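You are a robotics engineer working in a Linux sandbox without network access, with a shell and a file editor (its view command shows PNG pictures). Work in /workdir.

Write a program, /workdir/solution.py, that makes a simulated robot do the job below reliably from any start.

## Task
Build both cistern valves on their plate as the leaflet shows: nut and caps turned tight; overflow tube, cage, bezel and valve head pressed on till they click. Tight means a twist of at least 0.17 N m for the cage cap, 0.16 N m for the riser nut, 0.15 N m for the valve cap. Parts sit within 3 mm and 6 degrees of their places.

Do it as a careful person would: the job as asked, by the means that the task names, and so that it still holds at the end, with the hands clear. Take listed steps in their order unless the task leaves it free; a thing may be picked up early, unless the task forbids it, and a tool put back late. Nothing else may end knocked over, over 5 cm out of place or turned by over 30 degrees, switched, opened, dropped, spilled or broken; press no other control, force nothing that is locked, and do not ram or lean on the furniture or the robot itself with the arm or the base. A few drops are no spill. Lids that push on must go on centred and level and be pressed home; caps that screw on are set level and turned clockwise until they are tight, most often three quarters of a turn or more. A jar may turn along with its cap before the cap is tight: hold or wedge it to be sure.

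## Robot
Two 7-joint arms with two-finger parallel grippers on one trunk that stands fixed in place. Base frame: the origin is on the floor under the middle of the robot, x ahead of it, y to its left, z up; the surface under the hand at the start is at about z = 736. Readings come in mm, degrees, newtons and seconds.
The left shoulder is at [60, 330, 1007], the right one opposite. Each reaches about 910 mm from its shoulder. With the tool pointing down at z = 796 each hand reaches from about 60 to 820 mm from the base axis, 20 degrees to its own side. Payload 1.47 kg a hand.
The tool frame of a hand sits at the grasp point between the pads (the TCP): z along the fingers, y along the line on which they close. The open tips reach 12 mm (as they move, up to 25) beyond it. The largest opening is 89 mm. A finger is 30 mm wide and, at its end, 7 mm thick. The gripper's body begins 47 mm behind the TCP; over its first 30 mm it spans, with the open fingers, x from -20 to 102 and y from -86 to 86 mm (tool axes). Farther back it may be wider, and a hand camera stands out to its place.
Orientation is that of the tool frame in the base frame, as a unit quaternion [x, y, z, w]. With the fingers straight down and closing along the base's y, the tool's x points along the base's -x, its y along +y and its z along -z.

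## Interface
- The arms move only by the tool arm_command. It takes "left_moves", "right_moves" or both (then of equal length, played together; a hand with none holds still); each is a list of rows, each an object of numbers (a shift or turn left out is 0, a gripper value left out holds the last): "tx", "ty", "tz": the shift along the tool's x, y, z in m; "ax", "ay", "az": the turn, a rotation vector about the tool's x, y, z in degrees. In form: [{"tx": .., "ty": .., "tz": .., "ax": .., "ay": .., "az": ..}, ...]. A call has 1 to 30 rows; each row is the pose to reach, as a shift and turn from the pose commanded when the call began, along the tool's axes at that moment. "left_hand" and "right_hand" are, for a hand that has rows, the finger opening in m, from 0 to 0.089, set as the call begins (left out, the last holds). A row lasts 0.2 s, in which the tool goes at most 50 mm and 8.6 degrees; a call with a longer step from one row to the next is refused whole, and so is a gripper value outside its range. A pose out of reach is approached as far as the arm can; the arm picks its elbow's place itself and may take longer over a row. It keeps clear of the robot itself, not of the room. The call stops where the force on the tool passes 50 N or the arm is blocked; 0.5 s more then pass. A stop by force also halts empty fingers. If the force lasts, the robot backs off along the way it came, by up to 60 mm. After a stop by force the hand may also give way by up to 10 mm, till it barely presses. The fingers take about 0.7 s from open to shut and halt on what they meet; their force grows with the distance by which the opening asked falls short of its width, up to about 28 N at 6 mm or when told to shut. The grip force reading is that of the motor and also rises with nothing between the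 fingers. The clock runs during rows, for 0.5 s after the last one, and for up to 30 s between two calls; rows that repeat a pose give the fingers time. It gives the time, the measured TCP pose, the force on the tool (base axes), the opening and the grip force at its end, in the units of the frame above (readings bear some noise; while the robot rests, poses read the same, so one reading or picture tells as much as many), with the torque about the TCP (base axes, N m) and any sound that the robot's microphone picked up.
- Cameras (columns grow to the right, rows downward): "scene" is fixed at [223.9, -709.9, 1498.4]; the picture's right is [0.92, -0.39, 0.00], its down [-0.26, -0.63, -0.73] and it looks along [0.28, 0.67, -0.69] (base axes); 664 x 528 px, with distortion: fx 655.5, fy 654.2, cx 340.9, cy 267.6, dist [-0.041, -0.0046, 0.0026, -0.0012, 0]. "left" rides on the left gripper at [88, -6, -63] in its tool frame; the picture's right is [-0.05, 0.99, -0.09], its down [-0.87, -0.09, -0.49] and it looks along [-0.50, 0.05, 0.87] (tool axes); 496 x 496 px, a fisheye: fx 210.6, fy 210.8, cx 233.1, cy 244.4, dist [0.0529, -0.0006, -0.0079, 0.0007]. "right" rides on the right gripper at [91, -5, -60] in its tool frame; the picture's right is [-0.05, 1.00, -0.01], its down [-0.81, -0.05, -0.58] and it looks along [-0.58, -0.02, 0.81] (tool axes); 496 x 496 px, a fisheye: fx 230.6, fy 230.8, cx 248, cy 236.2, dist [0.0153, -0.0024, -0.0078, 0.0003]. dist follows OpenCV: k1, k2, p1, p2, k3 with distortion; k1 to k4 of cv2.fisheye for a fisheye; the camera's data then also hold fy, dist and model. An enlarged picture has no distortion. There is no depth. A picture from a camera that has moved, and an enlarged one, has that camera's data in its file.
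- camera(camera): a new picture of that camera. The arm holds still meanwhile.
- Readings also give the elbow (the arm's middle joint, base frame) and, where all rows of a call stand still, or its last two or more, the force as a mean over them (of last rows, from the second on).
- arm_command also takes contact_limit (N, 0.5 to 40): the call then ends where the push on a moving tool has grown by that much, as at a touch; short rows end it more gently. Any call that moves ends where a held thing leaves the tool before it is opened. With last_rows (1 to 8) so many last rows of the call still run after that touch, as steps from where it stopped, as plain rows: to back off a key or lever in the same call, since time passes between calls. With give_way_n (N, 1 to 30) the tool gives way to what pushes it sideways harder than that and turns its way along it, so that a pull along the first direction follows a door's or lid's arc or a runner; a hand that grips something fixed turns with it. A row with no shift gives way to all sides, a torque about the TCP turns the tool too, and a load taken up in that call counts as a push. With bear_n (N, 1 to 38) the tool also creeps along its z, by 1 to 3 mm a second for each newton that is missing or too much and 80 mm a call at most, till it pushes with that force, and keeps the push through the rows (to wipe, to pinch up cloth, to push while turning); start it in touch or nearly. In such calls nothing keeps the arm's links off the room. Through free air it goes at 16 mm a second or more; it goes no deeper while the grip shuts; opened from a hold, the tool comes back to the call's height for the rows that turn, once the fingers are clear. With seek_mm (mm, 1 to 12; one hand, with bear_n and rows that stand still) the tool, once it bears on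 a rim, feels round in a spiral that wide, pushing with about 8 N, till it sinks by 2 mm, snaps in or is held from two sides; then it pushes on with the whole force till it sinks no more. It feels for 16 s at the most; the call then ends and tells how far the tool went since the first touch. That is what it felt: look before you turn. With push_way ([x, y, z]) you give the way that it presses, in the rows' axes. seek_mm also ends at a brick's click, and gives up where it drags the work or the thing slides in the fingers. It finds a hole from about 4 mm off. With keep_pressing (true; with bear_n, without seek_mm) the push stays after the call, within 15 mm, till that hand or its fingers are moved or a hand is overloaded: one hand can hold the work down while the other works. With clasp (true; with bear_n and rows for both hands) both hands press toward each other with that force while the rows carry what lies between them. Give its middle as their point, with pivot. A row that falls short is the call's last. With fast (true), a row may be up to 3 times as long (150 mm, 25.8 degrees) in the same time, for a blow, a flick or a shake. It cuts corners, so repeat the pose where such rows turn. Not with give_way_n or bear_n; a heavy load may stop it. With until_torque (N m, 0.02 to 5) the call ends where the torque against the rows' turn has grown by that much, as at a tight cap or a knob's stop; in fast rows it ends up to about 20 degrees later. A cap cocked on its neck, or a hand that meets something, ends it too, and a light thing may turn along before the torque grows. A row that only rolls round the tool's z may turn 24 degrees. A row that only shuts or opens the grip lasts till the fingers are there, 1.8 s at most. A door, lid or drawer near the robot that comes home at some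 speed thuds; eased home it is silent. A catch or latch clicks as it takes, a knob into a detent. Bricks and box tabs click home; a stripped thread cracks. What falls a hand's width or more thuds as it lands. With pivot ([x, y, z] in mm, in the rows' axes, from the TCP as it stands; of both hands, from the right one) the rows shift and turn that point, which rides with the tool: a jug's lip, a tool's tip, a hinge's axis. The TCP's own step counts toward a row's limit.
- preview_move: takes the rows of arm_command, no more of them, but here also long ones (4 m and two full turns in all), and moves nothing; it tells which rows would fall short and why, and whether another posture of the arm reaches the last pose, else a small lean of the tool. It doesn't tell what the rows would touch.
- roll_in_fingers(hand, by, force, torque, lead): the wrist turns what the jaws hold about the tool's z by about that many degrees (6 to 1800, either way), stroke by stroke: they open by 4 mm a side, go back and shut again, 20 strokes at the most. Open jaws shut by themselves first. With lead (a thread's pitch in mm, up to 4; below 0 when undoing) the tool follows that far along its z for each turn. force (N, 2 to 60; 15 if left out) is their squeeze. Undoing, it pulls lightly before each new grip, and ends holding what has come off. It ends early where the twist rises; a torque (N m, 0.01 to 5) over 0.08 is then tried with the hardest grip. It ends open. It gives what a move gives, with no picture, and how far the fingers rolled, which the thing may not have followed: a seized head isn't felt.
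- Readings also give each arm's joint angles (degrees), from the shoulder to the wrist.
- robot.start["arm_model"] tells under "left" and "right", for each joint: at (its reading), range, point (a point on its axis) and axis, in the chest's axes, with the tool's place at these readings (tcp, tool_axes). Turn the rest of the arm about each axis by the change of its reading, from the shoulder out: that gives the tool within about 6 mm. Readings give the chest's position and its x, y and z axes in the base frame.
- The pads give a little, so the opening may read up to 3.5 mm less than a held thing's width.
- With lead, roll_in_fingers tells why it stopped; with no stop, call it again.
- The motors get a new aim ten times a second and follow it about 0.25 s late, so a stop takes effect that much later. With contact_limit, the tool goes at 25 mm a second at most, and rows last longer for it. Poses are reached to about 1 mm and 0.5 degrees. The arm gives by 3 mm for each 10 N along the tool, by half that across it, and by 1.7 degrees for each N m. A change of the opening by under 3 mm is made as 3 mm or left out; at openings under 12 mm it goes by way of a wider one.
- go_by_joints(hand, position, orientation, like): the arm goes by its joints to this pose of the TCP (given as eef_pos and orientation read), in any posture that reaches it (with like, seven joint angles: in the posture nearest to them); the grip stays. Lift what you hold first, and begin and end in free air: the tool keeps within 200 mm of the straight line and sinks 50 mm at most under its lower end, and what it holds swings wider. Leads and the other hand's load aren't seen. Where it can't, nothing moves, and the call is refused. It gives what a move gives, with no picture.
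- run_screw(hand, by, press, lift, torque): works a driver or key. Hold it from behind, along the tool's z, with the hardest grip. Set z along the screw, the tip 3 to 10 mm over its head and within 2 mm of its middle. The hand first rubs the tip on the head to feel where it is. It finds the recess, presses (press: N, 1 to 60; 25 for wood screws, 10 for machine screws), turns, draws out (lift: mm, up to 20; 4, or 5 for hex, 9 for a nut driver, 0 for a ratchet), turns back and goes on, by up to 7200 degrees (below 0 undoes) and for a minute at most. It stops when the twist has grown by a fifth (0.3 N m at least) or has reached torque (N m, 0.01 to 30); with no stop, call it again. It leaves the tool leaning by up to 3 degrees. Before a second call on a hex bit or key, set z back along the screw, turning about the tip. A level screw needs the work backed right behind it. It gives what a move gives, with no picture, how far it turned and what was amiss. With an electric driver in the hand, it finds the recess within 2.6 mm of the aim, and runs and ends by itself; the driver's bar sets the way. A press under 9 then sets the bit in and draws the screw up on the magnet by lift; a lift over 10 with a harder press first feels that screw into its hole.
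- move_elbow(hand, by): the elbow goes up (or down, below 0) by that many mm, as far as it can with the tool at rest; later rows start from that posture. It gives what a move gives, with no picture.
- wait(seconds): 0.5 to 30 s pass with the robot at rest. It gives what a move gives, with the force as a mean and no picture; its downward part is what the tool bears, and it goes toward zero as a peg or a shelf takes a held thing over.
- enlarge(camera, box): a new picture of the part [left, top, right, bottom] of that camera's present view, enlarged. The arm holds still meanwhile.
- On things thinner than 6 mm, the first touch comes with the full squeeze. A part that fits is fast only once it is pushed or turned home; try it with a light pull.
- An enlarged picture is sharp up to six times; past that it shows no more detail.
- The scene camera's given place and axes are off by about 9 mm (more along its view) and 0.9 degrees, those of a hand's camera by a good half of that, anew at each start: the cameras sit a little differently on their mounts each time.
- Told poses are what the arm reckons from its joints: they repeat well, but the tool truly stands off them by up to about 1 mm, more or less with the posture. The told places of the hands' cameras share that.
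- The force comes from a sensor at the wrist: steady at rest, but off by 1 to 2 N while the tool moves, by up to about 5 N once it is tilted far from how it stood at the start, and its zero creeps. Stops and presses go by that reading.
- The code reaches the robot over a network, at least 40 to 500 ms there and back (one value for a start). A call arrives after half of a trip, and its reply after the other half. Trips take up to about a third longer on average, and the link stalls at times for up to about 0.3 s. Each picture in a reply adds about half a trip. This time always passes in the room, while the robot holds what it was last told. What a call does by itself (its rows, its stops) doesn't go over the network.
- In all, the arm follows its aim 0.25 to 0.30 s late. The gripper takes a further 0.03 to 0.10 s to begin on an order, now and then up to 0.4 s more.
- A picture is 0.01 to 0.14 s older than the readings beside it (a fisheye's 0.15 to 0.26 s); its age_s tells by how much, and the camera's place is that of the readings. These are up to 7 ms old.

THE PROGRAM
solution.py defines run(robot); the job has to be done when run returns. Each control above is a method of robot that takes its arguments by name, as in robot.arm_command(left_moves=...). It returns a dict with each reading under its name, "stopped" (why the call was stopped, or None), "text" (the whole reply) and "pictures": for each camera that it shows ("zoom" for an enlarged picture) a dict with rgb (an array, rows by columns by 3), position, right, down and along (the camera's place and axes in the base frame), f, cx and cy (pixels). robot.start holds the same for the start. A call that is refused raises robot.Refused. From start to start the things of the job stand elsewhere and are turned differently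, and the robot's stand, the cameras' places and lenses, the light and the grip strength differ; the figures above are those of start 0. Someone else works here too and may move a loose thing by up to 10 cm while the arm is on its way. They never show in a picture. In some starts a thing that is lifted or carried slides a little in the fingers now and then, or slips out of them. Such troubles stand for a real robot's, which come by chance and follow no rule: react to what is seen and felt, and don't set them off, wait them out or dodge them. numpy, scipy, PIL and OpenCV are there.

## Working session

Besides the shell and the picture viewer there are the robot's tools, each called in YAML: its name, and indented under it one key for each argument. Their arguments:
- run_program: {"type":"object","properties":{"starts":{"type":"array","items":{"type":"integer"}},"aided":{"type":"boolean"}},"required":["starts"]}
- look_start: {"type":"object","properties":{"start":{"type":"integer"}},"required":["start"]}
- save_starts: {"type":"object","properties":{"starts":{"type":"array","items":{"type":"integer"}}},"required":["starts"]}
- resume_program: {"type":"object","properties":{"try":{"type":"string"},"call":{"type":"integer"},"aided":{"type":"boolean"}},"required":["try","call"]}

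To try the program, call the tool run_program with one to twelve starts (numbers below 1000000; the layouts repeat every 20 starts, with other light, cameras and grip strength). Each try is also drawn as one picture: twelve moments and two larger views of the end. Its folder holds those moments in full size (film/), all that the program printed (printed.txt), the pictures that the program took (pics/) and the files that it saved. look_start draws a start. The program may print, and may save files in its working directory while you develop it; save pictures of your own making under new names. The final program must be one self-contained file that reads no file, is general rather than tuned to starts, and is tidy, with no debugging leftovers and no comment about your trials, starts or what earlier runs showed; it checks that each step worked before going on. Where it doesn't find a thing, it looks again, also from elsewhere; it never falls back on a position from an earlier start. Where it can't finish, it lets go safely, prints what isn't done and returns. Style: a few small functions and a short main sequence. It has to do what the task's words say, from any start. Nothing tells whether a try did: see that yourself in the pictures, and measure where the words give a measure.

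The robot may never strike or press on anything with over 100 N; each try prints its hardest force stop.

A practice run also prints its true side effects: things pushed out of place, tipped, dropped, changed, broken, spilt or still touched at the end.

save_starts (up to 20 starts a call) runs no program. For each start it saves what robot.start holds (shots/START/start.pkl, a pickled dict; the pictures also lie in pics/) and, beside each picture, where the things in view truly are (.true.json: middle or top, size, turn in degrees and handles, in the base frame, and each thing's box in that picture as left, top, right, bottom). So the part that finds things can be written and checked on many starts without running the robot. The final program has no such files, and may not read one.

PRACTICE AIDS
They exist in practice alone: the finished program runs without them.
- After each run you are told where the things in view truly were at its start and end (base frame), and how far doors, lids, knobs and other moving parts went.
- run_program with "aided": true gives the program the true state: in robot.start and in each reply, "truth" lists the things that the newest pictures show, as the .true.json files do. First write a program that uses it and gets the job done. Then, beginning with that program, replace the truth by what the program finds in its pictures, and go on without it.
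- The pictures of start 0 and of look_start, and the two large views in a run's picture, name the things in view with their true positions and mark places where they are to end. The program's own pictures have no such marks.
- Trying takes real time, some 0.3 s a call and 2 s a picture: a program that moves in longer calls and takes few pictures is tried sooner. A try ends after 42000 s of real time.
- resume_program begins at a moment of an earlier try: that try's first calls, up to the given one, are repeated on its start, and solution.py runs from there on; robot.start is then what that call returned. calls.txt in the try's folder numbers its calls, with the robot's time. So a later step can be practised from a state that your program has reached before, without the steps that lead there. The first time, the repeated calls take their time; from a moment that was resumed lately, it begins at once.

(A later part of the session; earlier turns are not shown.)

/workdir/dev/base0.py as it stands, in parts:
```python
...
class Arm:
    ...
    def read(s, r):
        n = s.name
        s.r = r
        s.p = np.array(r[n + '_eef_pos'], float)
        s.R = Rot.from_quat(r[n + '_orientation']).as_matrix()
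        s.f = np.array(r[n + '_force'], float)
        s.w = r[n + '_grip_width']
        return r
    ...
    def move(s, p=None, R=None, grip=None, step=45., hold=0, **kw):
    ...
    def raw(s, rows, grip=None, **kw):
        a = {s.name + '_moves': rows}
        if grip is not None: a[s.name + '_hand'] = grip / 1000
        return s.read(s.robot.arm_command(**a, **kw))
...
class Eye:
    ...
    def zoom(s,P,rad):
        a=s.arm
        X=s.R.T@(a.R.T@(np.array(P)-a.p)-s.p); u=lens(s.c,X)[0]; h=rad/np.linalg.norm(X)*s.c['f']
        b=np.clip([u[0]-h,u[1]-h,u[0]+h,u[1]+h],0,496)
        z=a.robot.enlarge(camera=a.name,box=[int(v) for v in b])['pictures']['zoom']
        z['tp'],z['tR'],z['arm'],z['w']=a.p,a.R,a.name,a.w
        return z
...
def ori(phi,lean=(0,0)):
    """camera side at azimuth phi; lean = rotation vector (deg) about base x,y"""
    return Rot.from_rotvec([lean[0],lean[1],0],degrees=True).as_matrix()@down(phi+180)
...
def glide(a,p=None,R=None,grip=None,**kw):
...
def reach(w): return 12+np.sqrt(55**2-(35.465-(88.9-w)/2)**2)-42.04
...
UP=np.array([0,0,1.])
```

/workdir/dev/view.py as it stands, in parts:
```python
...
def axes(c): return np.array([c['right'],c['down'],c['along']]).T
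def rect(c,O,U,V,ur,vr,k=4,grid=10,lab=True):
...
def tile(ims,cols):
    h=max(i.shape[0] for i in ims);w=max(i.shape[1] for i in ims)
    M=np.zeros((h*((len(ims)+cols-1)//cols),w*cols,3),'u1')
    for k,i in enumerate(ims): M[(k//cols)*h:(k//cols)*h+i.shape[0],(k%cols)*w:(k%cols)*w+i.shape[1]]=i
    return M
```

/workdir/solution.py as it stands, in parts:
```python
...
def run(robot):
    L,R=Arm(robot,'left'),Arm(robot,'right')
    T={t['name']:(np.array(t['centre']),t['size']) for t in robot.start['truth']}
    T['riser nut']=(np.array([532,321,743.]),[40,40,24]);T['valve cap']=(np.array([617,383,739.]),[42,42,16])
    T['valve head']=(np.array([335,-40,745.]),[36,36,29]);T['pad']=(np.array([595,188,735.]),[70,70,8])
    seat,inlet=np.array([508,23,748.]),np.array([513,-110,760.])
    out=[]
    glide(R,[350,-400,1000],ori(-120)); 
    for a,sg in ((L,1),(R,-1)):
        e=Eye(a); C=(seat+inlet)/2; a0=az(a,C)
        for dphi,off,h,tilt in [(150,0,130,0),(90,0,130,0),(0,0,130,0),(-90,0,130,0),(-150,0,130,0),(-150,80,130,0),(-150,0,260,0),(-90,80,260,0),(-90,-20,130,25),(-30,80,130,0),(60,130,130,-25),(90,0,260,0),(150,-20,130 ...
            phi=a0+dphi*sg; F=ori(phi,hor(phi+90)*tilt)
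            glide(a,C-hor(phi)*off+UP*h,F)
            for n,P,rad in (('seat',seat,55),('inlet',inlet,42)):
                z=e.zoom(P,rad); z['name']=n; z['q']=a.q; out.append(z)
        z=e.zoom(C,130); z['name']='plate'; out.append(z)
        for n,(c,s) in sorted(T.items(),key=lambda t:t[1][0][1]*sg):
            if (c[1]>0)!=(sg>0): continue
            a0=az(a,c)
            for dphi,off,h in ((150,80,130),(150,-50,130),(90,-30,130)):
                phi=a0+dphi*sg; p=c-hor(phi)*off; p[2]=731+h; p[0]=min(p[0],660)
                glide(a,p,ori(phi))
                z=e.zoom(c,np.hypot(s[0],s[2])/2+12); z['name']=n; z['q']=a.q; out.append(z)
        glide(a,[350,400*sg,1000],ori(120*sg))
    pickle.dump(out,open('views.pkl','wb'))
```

View /tmp/a.png

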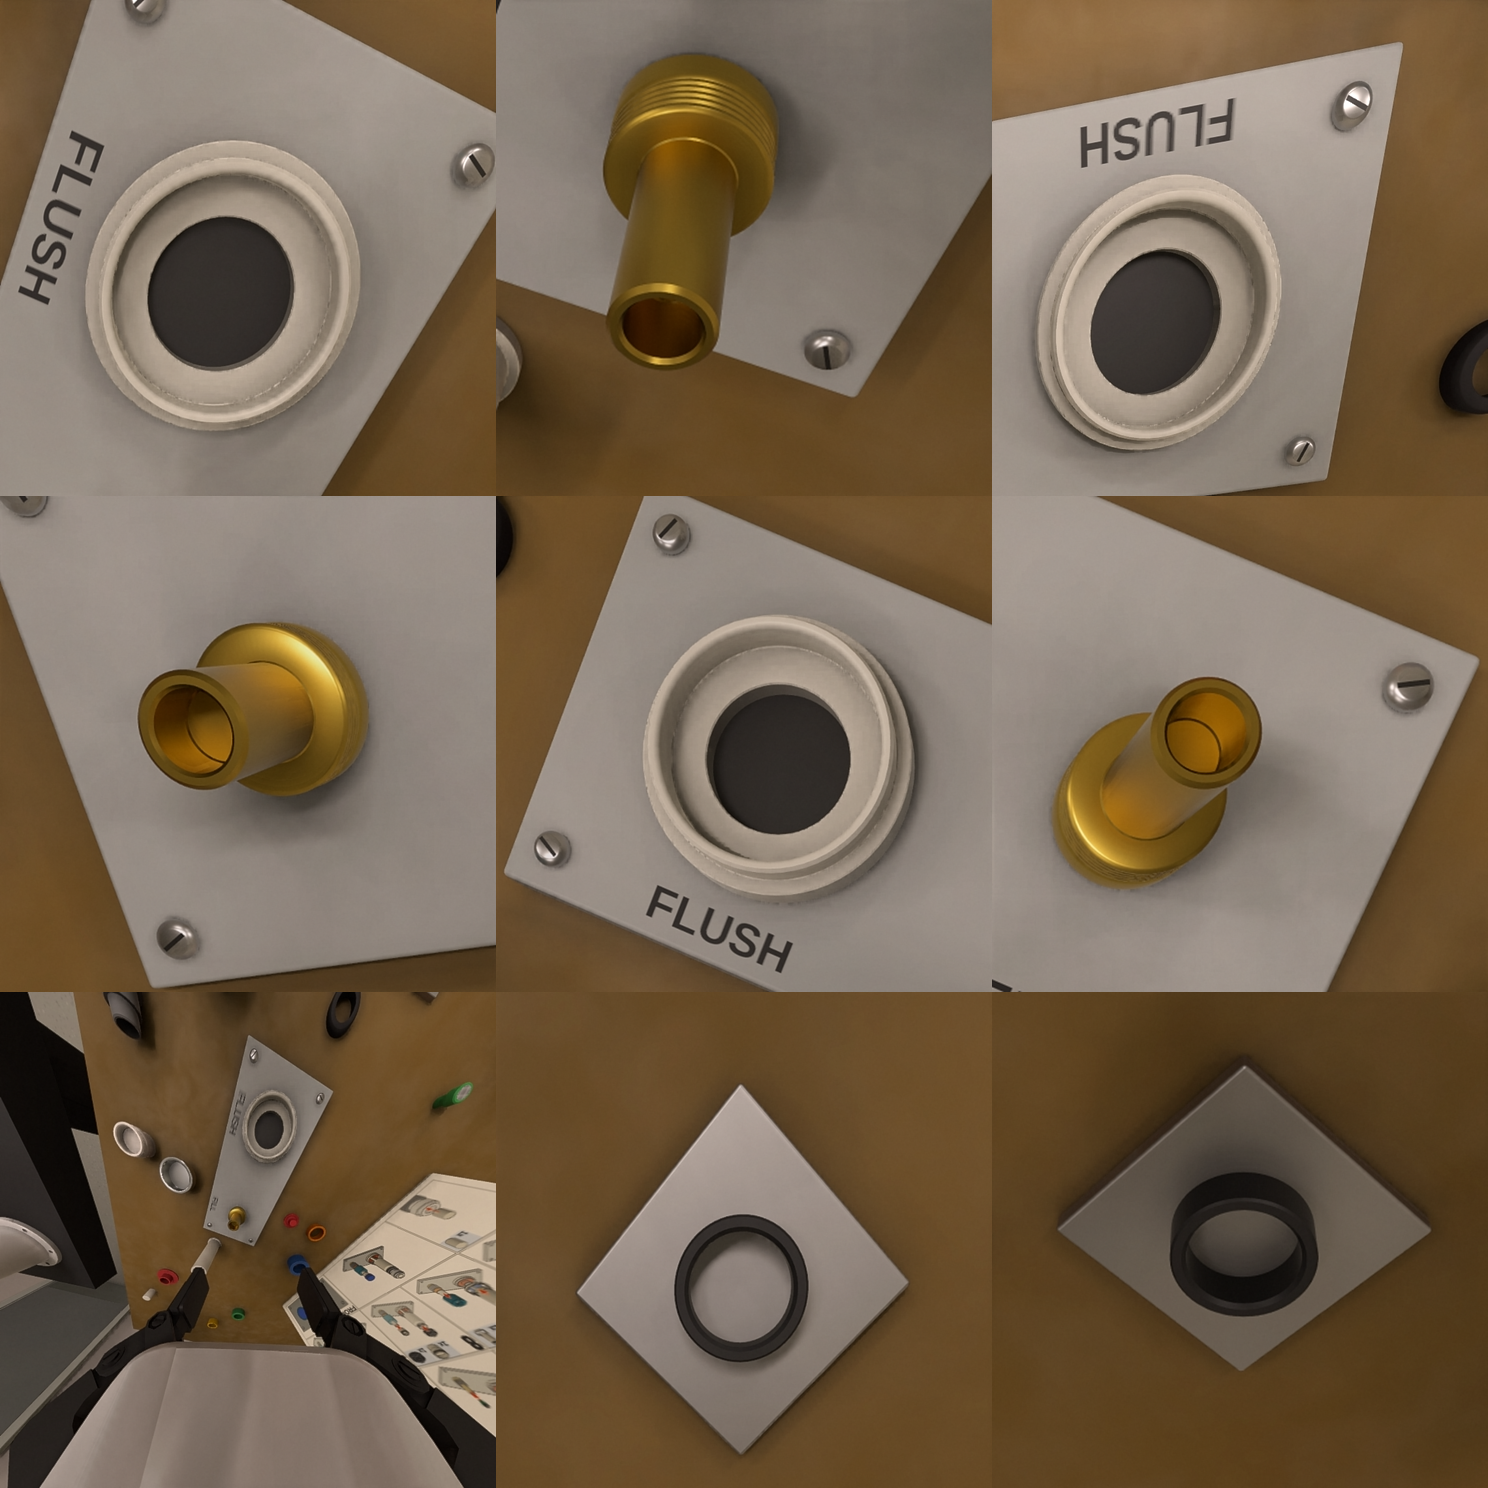

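View /tmp/b.png

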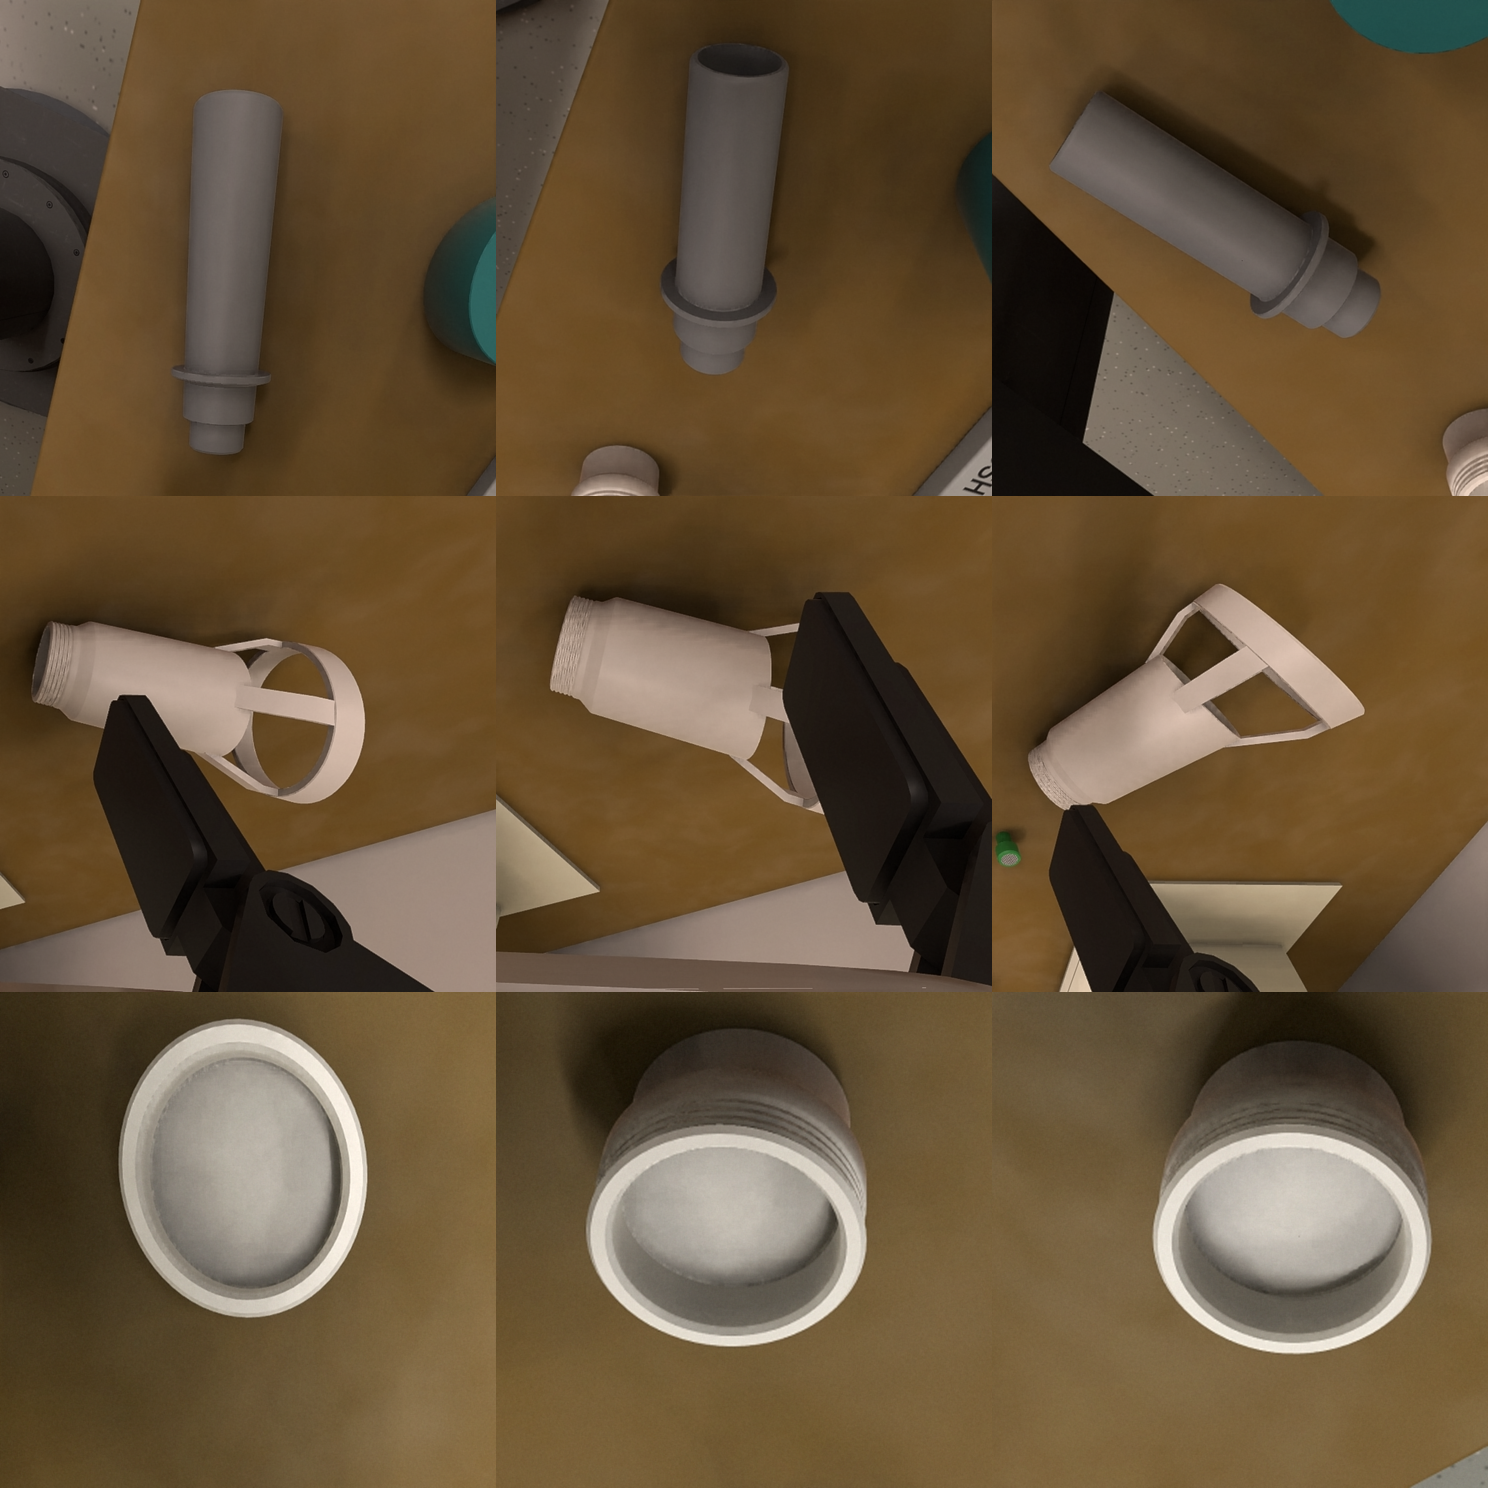

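```bash
cd /workdir/dev; cat > cal0.py <<'EOF'
from view import *
from scipy.optimize import least_squares
from scipy.spatial.transform import Rotation as Rot
from scipy.ndimage import map_coordinates
def hole(c):
    g=cv2.GaussianBlur(c['rgb'].astype('f').mean(2),(0,0),1.0)
    best=None
    m=(g<0.55*np.percentile(g[120:380,120:380],80)).astype('u1')
    for k in cv2.findContours(m,cv2.RETR_LIST,cv2.CHAIN_APPROX_NONE)[0]:
        if len(k)<150: continue
        e=cv2.fitEllipse(k); A=cv2.contourArea(k)
        if abs(A/(np.pi*e[1][0]*e[1][1]/4)-1)<.02 and np.hypot(e[0][0]-248,e[0][1]-248)<120 and (best is None or A<best[0]): best=(A,k[::4,0].astype(float),np.array(e[0]))
    if best is None: return None
    P=best[1]; n=P-best[2]; n/=np.linalg.norm(n,axis=1)[:,None]
    t=np.arange(-4,4,.1); Q=P[:,None]+t[:,None]*n[:,None]
    v=map_coordinates(g,[Q[...,1],Q[...,0]],order=3); d=np.gradient(v,axis=1)
    return P+t[d.argmax(1)][:,None]*n
def fix(c,x):
    c=dict(c); A=axes(c); c['position']=c['position']+A@x[:3]; A=A@Rot.from_rotvec(x[3:6],degrees=True).as_matrix()
    c['right'],c['down'],c['along']=A.T; return c
def plane(c,P,z,off=.5):
    d=np.c_[(P[:,0]+off-c['cx'])/c['f'],(P[:,1]+off-c['cy'])/c['f'],np.ones(len(P))]@axes(c).T
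    return c['position']+d*((z-c['position'][2])/d[:,2:])
if __name__=='__main__':
  o=pickle.load(open('../runs/006_start1/views.pkl','rb'))
  X={}
  for arm in ('left','right'):
    V=[(c,hole(c)) for c in o if c['name']=='seat' and c['arm']==arm]; V=[v for v in V if v[1] is not None]
    for off in (0,.5):
        def res(x): return np.concatenate([np.linalg.norm(plane(fix(c,x),P,x[8],off)[:,:2]-x[6:8],axis=1)-x[9] for c,P in V])
        s=least_squares(res,[0]*6+[508,23,745,20.],loss='soft_l1',f_scale=.3); x=s.x
        print(arm,off,len(V),x.round(2),res(x).std())
    X[arm]=x
    for c,P in V:
        Q=plane(fix(c,x),P,x[8])[:,:2]
        y=least_squares(lambda y:np.linalg.norm(Q-y[:2],axis=1)-y[2],x[[6,7,9]])
        print((y.x-x[[6,7,9]]).round(2),y.fun.std().round(3),c['q'],(c['tR'].T@(c['position']-c['tp'])).round(1),Rot.from_matrix(c['tR'].T@axes(c)).as_rotvec(degrees=True).round(2))
  pickle.dump(X,open('cal1.pkl','wb'))
EOF
python3 cal0.py
```

```text
left 0 14 [ 2.8100e+00  2.5200e+00 -2.4800e+00 -3.0000e-01  4.5000e-01  2.6000e-01
  5.1302e+02  1.8440e+01  7.4624e+02  1.9130e+01] 0.35421085309743566
left 0.5 14 [ 2.6300e+00  2.3700e+00 -2.4900e+00 -3.0000e-01  4.6000e-01  2.5000e-01
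  5.1302e+02  1.8450e+01  7.4622e+02  1.9130e+01] 0.35449822834337374
[0.47 0.08 0.03] 0.037 [44.3, 26.7, -5.6, 95.2, 3.1, 58.3, 148.1] [ 87.5  -1.5 -63.7] [-20.09 -24.76  89.34]
[0.31 0.23 0.01] 0.051 [36.5, 26.4, 3.8, 95.4, -2.2, 58.1, 91.5] [ 87.7  -1.4 -63.5] [-20.09 -24.9   89.29]
[ 0.05  0.35 -0.03] 0.054 [24.4, 27.3, 18.2, 95.7, -9.5, 58.4, 6.1] [ 87.3  -1.7 -63.8] [-20.06 -24.76  89.29]
[ 0.06 -0.    0.  ] 0.059 [12.5, 30.5, 33.1, 94.9, -18.7, 60.1, -78.2] [ 87.7  -1.8 -63.5] [-20.16 -24.78  89.34]
[-0.47 -0.25 -0.05] 0.321 [4.7, 33.7, 43.7, 94.7, -25.7, 61.9, -134.0] [ 87.6  -1.8 -63.7] [-20.01 -24.75  89.37]
[-0.26 -0.02 -0.03] 0.058 [12.9, 48.2, 38.5, 68.9, -29.3, 72.6, -139.3] [ 87.8  -1.6 -63.1] [-19.98 -24.8   89.28]
[-0.25 -0.57  0.06] 0.044 [5.8, 27.8, 45.8, 80.5, -19.8, 79.7, -137.7] [ 87.4  -1.5 -63.3] [-20.01 -24.76  89.39]
[-0.4   0.16  0.07] 0.042 [6.8, 26.7, 33.9, 78.3, -14.6, 79.4, -89.1] [ 87.4  -1.4 -63.2] [-20.   -24.86  89.39]
[-0.43  0.26 -0.13] 0.376 [29.3, 33.1, 27.4, 90.4, -41.3, 72.0, -58.5] [ 87.5  -1.1 -63.7] [-19.95 -24.84  89.39]
[0.3  0.18 0.02] 0.067 [11.0, 15.8, 25.8, 113.1, -8.5, 53.1, -28.7] [ 87.9  -1.5 -63.7] [-20.11 -24.77  89.44]
[-0.27  0.14 -0.08] 0.05 [43.7, 15.6, 17.7, 115.0, -38.2, 52.2, 105.5] [ 87.7  -1.9 -63.2] [-20.09 -24.87  89.39]
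[ 0.2  -0.3   0.06] 0.042 [29.0, 22.7, 13.8, 80.1, -5.5, 78.1, 93.3] [ 87.5  -1.7 -63. ] [-20.08 -24.82  89.41]
[ 0.53  0.04 -0.07] 0.549 [24.1, 13.7, 12.6, 122.4, 25.5, 25.4, 124.7] [ 87.6  -1.8 -63.6] [-20.12 -24.76  89.41]
[-0.02 -0.26 -0.02] 0.064 [41.5, 41.6, 2.6, 71.0, -2.0, 67.3, 154.6] [ 87.3  -1.7 -63.2] [-19.99 -24.85  89.34]
right 0 14 [-1.0300e+00  2.5200e+00  6.5100e+00  1.2000e-01  5.0000e-02 -4.4000e-01
  5.1190e+02  1.9860e+01  7.4744e+02  1.9290e+01] 0.27026568063626916
right 0.5 14 [-1.1900e+00  2.3800e+00  6.4900e+00  1.1000e-01  6.0000e-02 -4.6000e-01
  5.1189e+02  1.9860e+01  7.4742e+02  1.9300e+01] 0.2679976619109984
[-0.43 -0.22 -0.01] 0.039 [24.6, 17.4, 8.6, 109.3, -2.7, 53.8, 151.7] [ 94.1   6.1 -63.5] [-27.35 -23.86  83.94]
[0.03 0.13 0.02] 0.043 [18.2, 17.6, 15.5, 109.3, -5.7, 53.9, 93.8] [ 94.4   6.2 -63.6] [-27.36 -24.05  83.99]
[0.   0.06 0.04] 0.046 [8.1, 18.9, 26.7, 109.2, -10.5, 54.2, 7.4] [ 94.2   6.4 -63.9] [-27.27 -23.91  84.01]
[-0.1   0.18  0.01] 0.034 [-3.3, 21.4, 39.6, 109.1, -16.5, 54.9, -78.7] [ 94.1   6.3 -63.6] [-27.3  -23.93  84.03]
[ 0.3  -0.01  0.02] 0.028 [-11.5, 24.9, 49.4, 108.7, -22.3, 56.5, -134.5] [ 94.    6.2 -63.6] [-27.3  -23.92  84.05]
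[-0.17 -0.29 -0.01] 0.043 [-3.9, 38.2, 43.2, 88.0, -27.9, 65.3, -137.1] [ 94.3   6.1 -62.9] [-27.34 -24.04  83.92]
[ 0.26 -0.27 -0.03] 0.039 [-13.3, 16.3, 52.7, 95.8, -13.2, 74.4, -140.6] [ 93.5   5.8 -63.4] [-27.23 -23.95  84.08]
[0.19 0.06 0.  ] 0.038 [-11.6, 15.7, 41.0, 93.5, -10.6, 74.7, -91.2] [ 94.    6.4 -63.7] [-27.2  -23.96  83.96]
[-0.02  0.35 -0.25] 0.734 [12.6, 25.6, 36.6, 103.9, -42.6, 69.3, -54.3] [ 94.1   6.5 -63.5] [-27.31 -23.95  84.04]
[-0.13  0.08 -0.02] 0.043 [-5.4, 6.5, 33.6, 124.9, -4.6, 49.8, -31.5] [ 94.2   6.5 -63.6] [-27.28 -23.98  83.93]
[ 0.01  0.08 -0.04] 0.039 [19.6, 8.6, 36.6, 125.4, -39.8, 51.8, 109.7] [ 93.9   5.8 -63.7] [-27.34 -23.95  83.86]
[ 0.   -0.14 -0.02] 0.051 [2.6, 13.3, 33.7, 95.0, -7.5, 74.2, 95.1] [ 94.2   6.2 -63.5] [-27.21 -24.    83.99]
[-0.28  0.07 -0.02] 0.059 [-1.4, 5.8, 30.9, 133.5, 27.8, 22.7, 122.3] [ 94.4   6.  -63.5] [-27.38 -23.93  83.91]
[0.01 0.14 0.05] 0.046 [20.4, 31.5, 20.0, 89.6, -11.7, 60.8, 161.0] [ 94.4   6.4 -63.6] [-27.33 -23.94  84.03]
```

```bash
cd /workdir; cat dev/base0.py - > solution.py <<'EOF'
def run(robot):
    L,R=Arm(robot,'left'),Arm(robot,'right')
    T={t['name']:(np.array(t['centre']),t['size']) for t in robot.start['truth']}
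    T['riser nut']=(np.array([534,319,743.]),[40,40,24]);T['valve cap']=(np.array([619,381,739.]),[42,42,16])
    T['valve head']=(np.array([339,-44,745.]),[36,36,29])
    out=[]
    E={'left':Eye(L),'right':Eye(R)}
    PH={'button bezel':90,'valve head':135,'diaphragm':180,'float stop':175,'half flush float':120,'riser pipe':120,'cone washer':-110,'fill float':-120,'ring button':-110,'grit filter':-150}
    for a,b,sg in ((L,R,1),(R,L,-1)):
        S=np.array([430,0,1020.])
        glide(a,[350,400*sg,1000],ori(-120*sg))
        glide(b,S+[0,-130*sg,130],ori(90*sg),grip=89)
        for n,(c,s) in sorted(T.items(),key=lambda t:t[1][0][1]*sg):
            if (c[1]>0)!=(sg>0) or n in('valve cage','overflow tube'): continue
            phi=PH.get(n,-100*sg); F=ori(phi); w=s[0]
            z=731+max(1.5,s[2]-18)+reach(w)
            glide(a,[c[0],c[1],900],F,grip=w+14)
            a.move([c[0],c[1],z],F,step=20,hold=1)
            zz=E[a.name].zoom(c,np.hypot(s[0],s[2])/2+6); zz.update(name=n,kind='pre'); out.append(zz)
            a.raw([{'tx':0.}],grip=0); p0=a.p
            print(n,'w',a.w,s,'gf',a.r[a.name+'_grip_force'],a.f,a.p[2]-z)
            a.move([c[0],c[1],950],F,hold=2)
            d=z-c[2]; rad=np.hypot(s[0],s[2])/2+6
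            zz=E[a.name].zoom(a.p+a.R[:,2]*d,rad); zz.update(name=n,kind='own'); out.append(zz)
            for el in (-10,35):
                G=ori(-90*sg,[-sg*(90+el),0])
                try:
                    if el<0: glide(a,S,G)
                    else: a.move(S,G)
                except robot.Refused as e: print(e)
                a.read(robot.wait(seconds=.5)); b.read(a.r)
                zz=E[b.name].zoom(a.p+a.R[:,2]*d,rad+4); zz.update(name=n,kind=el,hp=a.p,hR=a.R,d=d); out.append(zz)
            print(a.q,a.p,a.R[:,2])
            a.move(S,ori(-90*sg,[-sg*80,0]))
            glide(a,[c[0],c[1],950],F)
            a.move(p0+UP*8,F); a.move(p0,F,contact_limit=4)
            a.raw([{'tx':0.}],grip=w+14)
            a.move([c[0],c[1],900],F)
            pickle.dump(out,open('views.pkl','wb'))
EOF
python3 - <<'EOF'
import re
s=open('/workdir/solution.py').read()
s=s.replace("G=ori(-90*sg,[-sg*(90+el),0])","G=ori(90*sg,[-sg*(90+el),0])").replace("ori(-90*sg,[-sg*80,0])","ori(90*sg,[-sg*80,0])")
s=s.replace("PH={'button bezel':90,'valve head':135,'diaphragm':180,'float stop':175,'half flush float':120,'riser pipe':120,'cone washer':-110,'fill float':-120,'ring button':-110,'grit filter':-150}","PH={'button bezel':-30,'valve head':-20,'diaphragm':-145,'float stop':-148,'half flush float':-110,'riser pipe':-90,'cone washer':90,'fill float':110,'ring button':90,'grit filter':140}").replace("PH.get(n,-100*sg)","PH.get(n,90*sg)").replace("ori(-120*sg))","ori(120*sg))")
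open('/workdir/solution.py','w').write(s)
EOF
```

```text
(no output)
```

run_program:
  starts: [1]
  aided: true

```text
start 1: the program ran to its end; ended at 496 s after 315 calls; force stops 1, the hardest at 60 N; side effects: none; picture: runs/007_start1/film.png
truly, at the start (base frame, mm): outlet seal middle [369.0, -340.0, 740.0], turned -61.0 degrees; half flush float middle [668.0, -175.0, 744.0], turned 117.0 degrees; float spacer middle [528.0, -521.0, 740.0], turned 84.0 degrees; full flush float middle [597.0, -430.0, 740.0], turned -10.0 degrees; ring button middle [438.0, 221.0, 743.0], turned 143.0 degrees; centre button middle [321.0, -424.0, 744.0], turned 123.0 degrees; cone washer middle [548.0, 130.0, 735.0], turned 42.0 degrees; grit filter middle [707.0, 114.0, 742.0], turned -158.0 degrees; riser pipe middle [472.0, -191.0, 776.0], turned 167.0 degrees; float stop middle [663.0, -92.0, 738.0], turned 174.0 degrees; fill float middle [424.0, 132.0, 751.0], turned -77.0 degrees; diaphragm middle [607.0, -87.0, 739.0], turned 87.0 degrees; overflow tube middle [332.0, 98.0, 748.0], turned 176.0 degrees; valve cage middle [777.0, 219.0, 764.0], turned -137.0 degrees; cage cap middle [385.0, 331.0, 743.0], turned 14.0 degrees; button bezel middle [399.0, -74.0, 745.0], turned 24.0 degrees
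truly, at the end (base frame, mm): outlet seal middle [374.0, -339.0, 740.0], turned -63.0 degrees; half flush float middle [668.0, -175.0, 744.0], turned 117.0 degrees; float spacer middle [529.0, -521.0, 740.0], turned 83.0 degrees; full flush float middle [597.0, -430.0, 740.0], turned -10.0 degrees; ring button middle [437.0, 221.0, 743.0], turned 143.0 degrees; centre button middle [321.0, -424.0, 744.0], turned 123.0 degrees; cone washer middle [551.0, 130.0, 735.0], turned 46.0 degrees; grit filter middle [706.0, 113.0, 742.0], turned -159.0 degrees; riser pipe middle [472.0, -191.0, 776.0], turned 167.0 degrees; float stop middle [663.0, -94.0, 738.0], turned 174.0 degrees; fill float middle [422.0, 133.0, 751.0], turned -77.0 degrees; diaphragm middle [608.0, -88.0, 739.0], turned 88.0 degrees; overflow tube middle [332.0, 98.0, 748.0], turned 176.0 degrees; valve cage middle [777.0, 219.0, 764.0], turned -137.0 degrees; cage cap middle [383.0, 331.0, 743.0], turned 14.0 degrees; button bezel middle [399.0, -74.0, 745.0], turned 24.0 degrees
4.2, 99.5, 97.1, 12.7] [ 4.2970e+02 -2.0000e-01  1.0193e+03] [ 5.20278349e-05 -8.19302327e-01  5.73361749e-01]
cage cap w 49.6 [50.0, 50.0, 24.0] gf 28.5 [-0.3  0.   0. ] 0.023274759825653746
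[-20.1, 33.7, 34.9, 134.4, 103.3, 103.7, 14.1] [4.3030e+02 1.0000e-01 1.0201e+03] [ 0.00251195 -0.81638367  0.57750445]
valve cap w 43.9 [42, 42, 16] gf 27.9 [-0.2 -0.1 -0.4] 0.7684081193784777
[-41.3, 47.8, 57.4, 134.1, 93.3, 85.2, 12.3] [ 430.    -0.  1019.8] [ 0.00369996 -0.82219975  0.56918703]
valve head w 35.5 [36, 36, 29] gf 27.9 [ 0.2 -0.1 -0.1] 0.4838503485550518
[53.5, 34.7, -39.0, 137.5, 132.0, 136.2, 29.9] [ 429.9    0.  1020.1] [-0.00446568  0.81819591  0.57492218]
button bezel w 46.4 [47.0, 47.0, 29.0] gf 27.5 [-0.4  0.4  0. ] 0.2898843073834314
[52.0, 34.1, -37.5, 137.5, 131.1, 135.5, 29.4] [ 4.2960e+02 -2.0000e-01  1.0201e+03] [-0.00385739  0.81709882  0.57648472]
diaphragm w 27.6 [29.0, 29.0, 15.0] gf 27.6 [-0.2 -0.6  2.4] 0.8172005924404857
[37.5, 29.5, -23.4, 136.6, 122.6, 128.5, 24.0] [4.2920e+02 3.0000e-01 1.0201e+03] [-0.00321954  0.82110449  0.57076883]
float stop w 32.4 [33.0, 33.0, 13.0] gf 28.2 [ 0.2 -0.1  0.1] -0.044169948710759854
[33.8, 29.2, -19.7, 136.2, 121.4, 127.4, 23.0] [ 430.2   -0.  1020.2] [0.         0.81638531 0.5775076 ]
half flush float w 42.4 [42.0, 42.0, 25.0] gf 27.9 [ 0.1  0.2 -0.4] -1.2315918806215223
[29.9, 28.3, -15.9, 136.3, 119.8, 125.3, 22.1] [4.3000e+02 2.0000e-01 1.0197e+03] [0.00310548 0.82111049 0.57076082]
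riser pipe w 24.0 [30.0, 30.0, 90.0] gf 28.0 [-0.2 -0.2 -0.2] 0.1699005396916391
[55.8, 35.1, -41.1, 138.1, 133.7, 136.5, 31.1] [4.3000e+02 3.0000e-01 1.0207e+03] [0.00184968 0.82182618 0.5697353 ]
outlet seal w 23.2 [56.0, 56.0, 17.0] gf 27.7 [-4.6 -0.8 10.3] 5.831572635857242
[116.7, -109.8, -98.3, 138.3, 45.0, 29.2, 32.1] [ 4.2980e+02 -5.0000e-01  1.0199e+03] [0.00175985 0.81821045 0.57491613]
centre button w 20.8 [21.0, 21.0, 26.0] gf 28.1 [ 0.  -0.3  0.1] 0.9608696412901736
[117.4, -108.1, -98.3, 137.7, 47.2, 30.4, 30.5] [4.3020e+02 6.0000e-01 1.0201e+03] [5.53960669e-04 8.18207907e-01 5.74922181e-01]
full flush float w 41.5 [42.0, 42.0, 17.0] gf 27.6 [-0.1 -0.1 -0.1] 0.4684081193785232
[41.8, 30.9, -27.6, 136.6, 125.0, 130.7, 25.3] [4.3040e+02 4.0000e-01 1.0201e+03] [-0.00255628  0.81710572  0.57648218]
float spacer w 34.4 [35.0, 35.0, 17.0] gf 27.8 [-0.7 -0.4 -0.4] -0.2968638679119522
[49.2, 33.0, -34.9, 137.2, 128.9, 133.8, 27.8] [4.3010e+02 2.0000e-01 1.0194e+03] [-0.00375909  0.82073393  0.57129824]
```

```bash
cd /workdir/dev; grep -E " w |STOP|short" ../runs/007_start1/printed.txt | head -12; python3 -c "
from cal0 import *
o=pickle.load(open('../runs/007_start1/views.pkl','rb')); X=pickle.load(open('cal1.pkl','rb'))
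ims=[]
for c in o:
    if c['kind']==-10 and c['name']!='riser pipe':
        c=fix(c,X[c['arm']]); O=c['hp']+c['hR'][:,2]*c['d']
        im=rect(c,O,c['hR'][:,1],c['hR'][:,2],(-31,31),(-24,24),k=6,grid=5); cv2.putText(im,c['name'],(20,280),0,.5,(255,255,255)); ims.append(im)
cv2.imwrite('/tmp/a.png',tile(ims,4))
cv2.imwrite('/tmp/b.png',tile([cv2.resize((255*(c['rgb'][...,::-1]/255)**.7).astype('u1'),(250,250),interpolation=cv2.INTER_AREA) for c in o if c['kind']==35],6))
cv2.imwrite('/tmp/c.png',tile([cv2.resize(c['rgb'][...,::-1],(250,250),interpolation=cv2.INTER_AREA) for c in o if c['kind']=='own'],6))
"
```

```text
grit filter w 16.1 [16.0, 16.0, 21.0] gf 27.9 [ 0.1  0.2 -0.4] 0.14882093462631474
cone washer w 0.0 [29.0, 29.0, 8.0] gf 16.0 [ 0.5 -0.4  1.3] 3.3172005924404857
fill float w 51.6 [52.0, 52.0, 40.0] gf 27.7 [ 0.4  0.  -0.6] 0.6380901400340235
ring button w 37.9 [39.0, 39.0, 23.0] gf 27.7 [-0.1 -0.3 -0.3] 0.2544947694291295
riser nut w 38.9 [40, 40, 24] gf 28.1 [ 0.4  0.2 -0.2] 0.15428969569018136
cage cap w 49.6 [50.0, 50.0, 24.0] gf 28.5 [-0.3  0.   0. ] 0.023274759825653746
valve cap w 43.9 [42, 42, 16] gf 27.9 [-0.2 -0.1 -0.4] 0.7684081193784777
valve head w 35.5 [36, 36, 29] gf 27.9 [ 0.2 -0.1 -0.1] 0.4838503485550518
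button bezel w 46.4 [47.0, 47.0, 29.0] gf 27.5 [-0.4  0.4  0. ] 0.2898843073834314
diaphragm w 27.6 [29.0, 29.0, 15.0] gf 27.6 [-0.2 -0.6  2.4] 0.8172005924404857
float stop w 32.4 [33.0, 33.0, 13.0] gf 28.2 [ 0.2 -0.1  0.1] -0.044169948710759854
half flush float w 42.4 [42.0, 42.0, 25.0] gf 27.9 [ 0.1  0.2 -0.4] -1.2315918806215223
```

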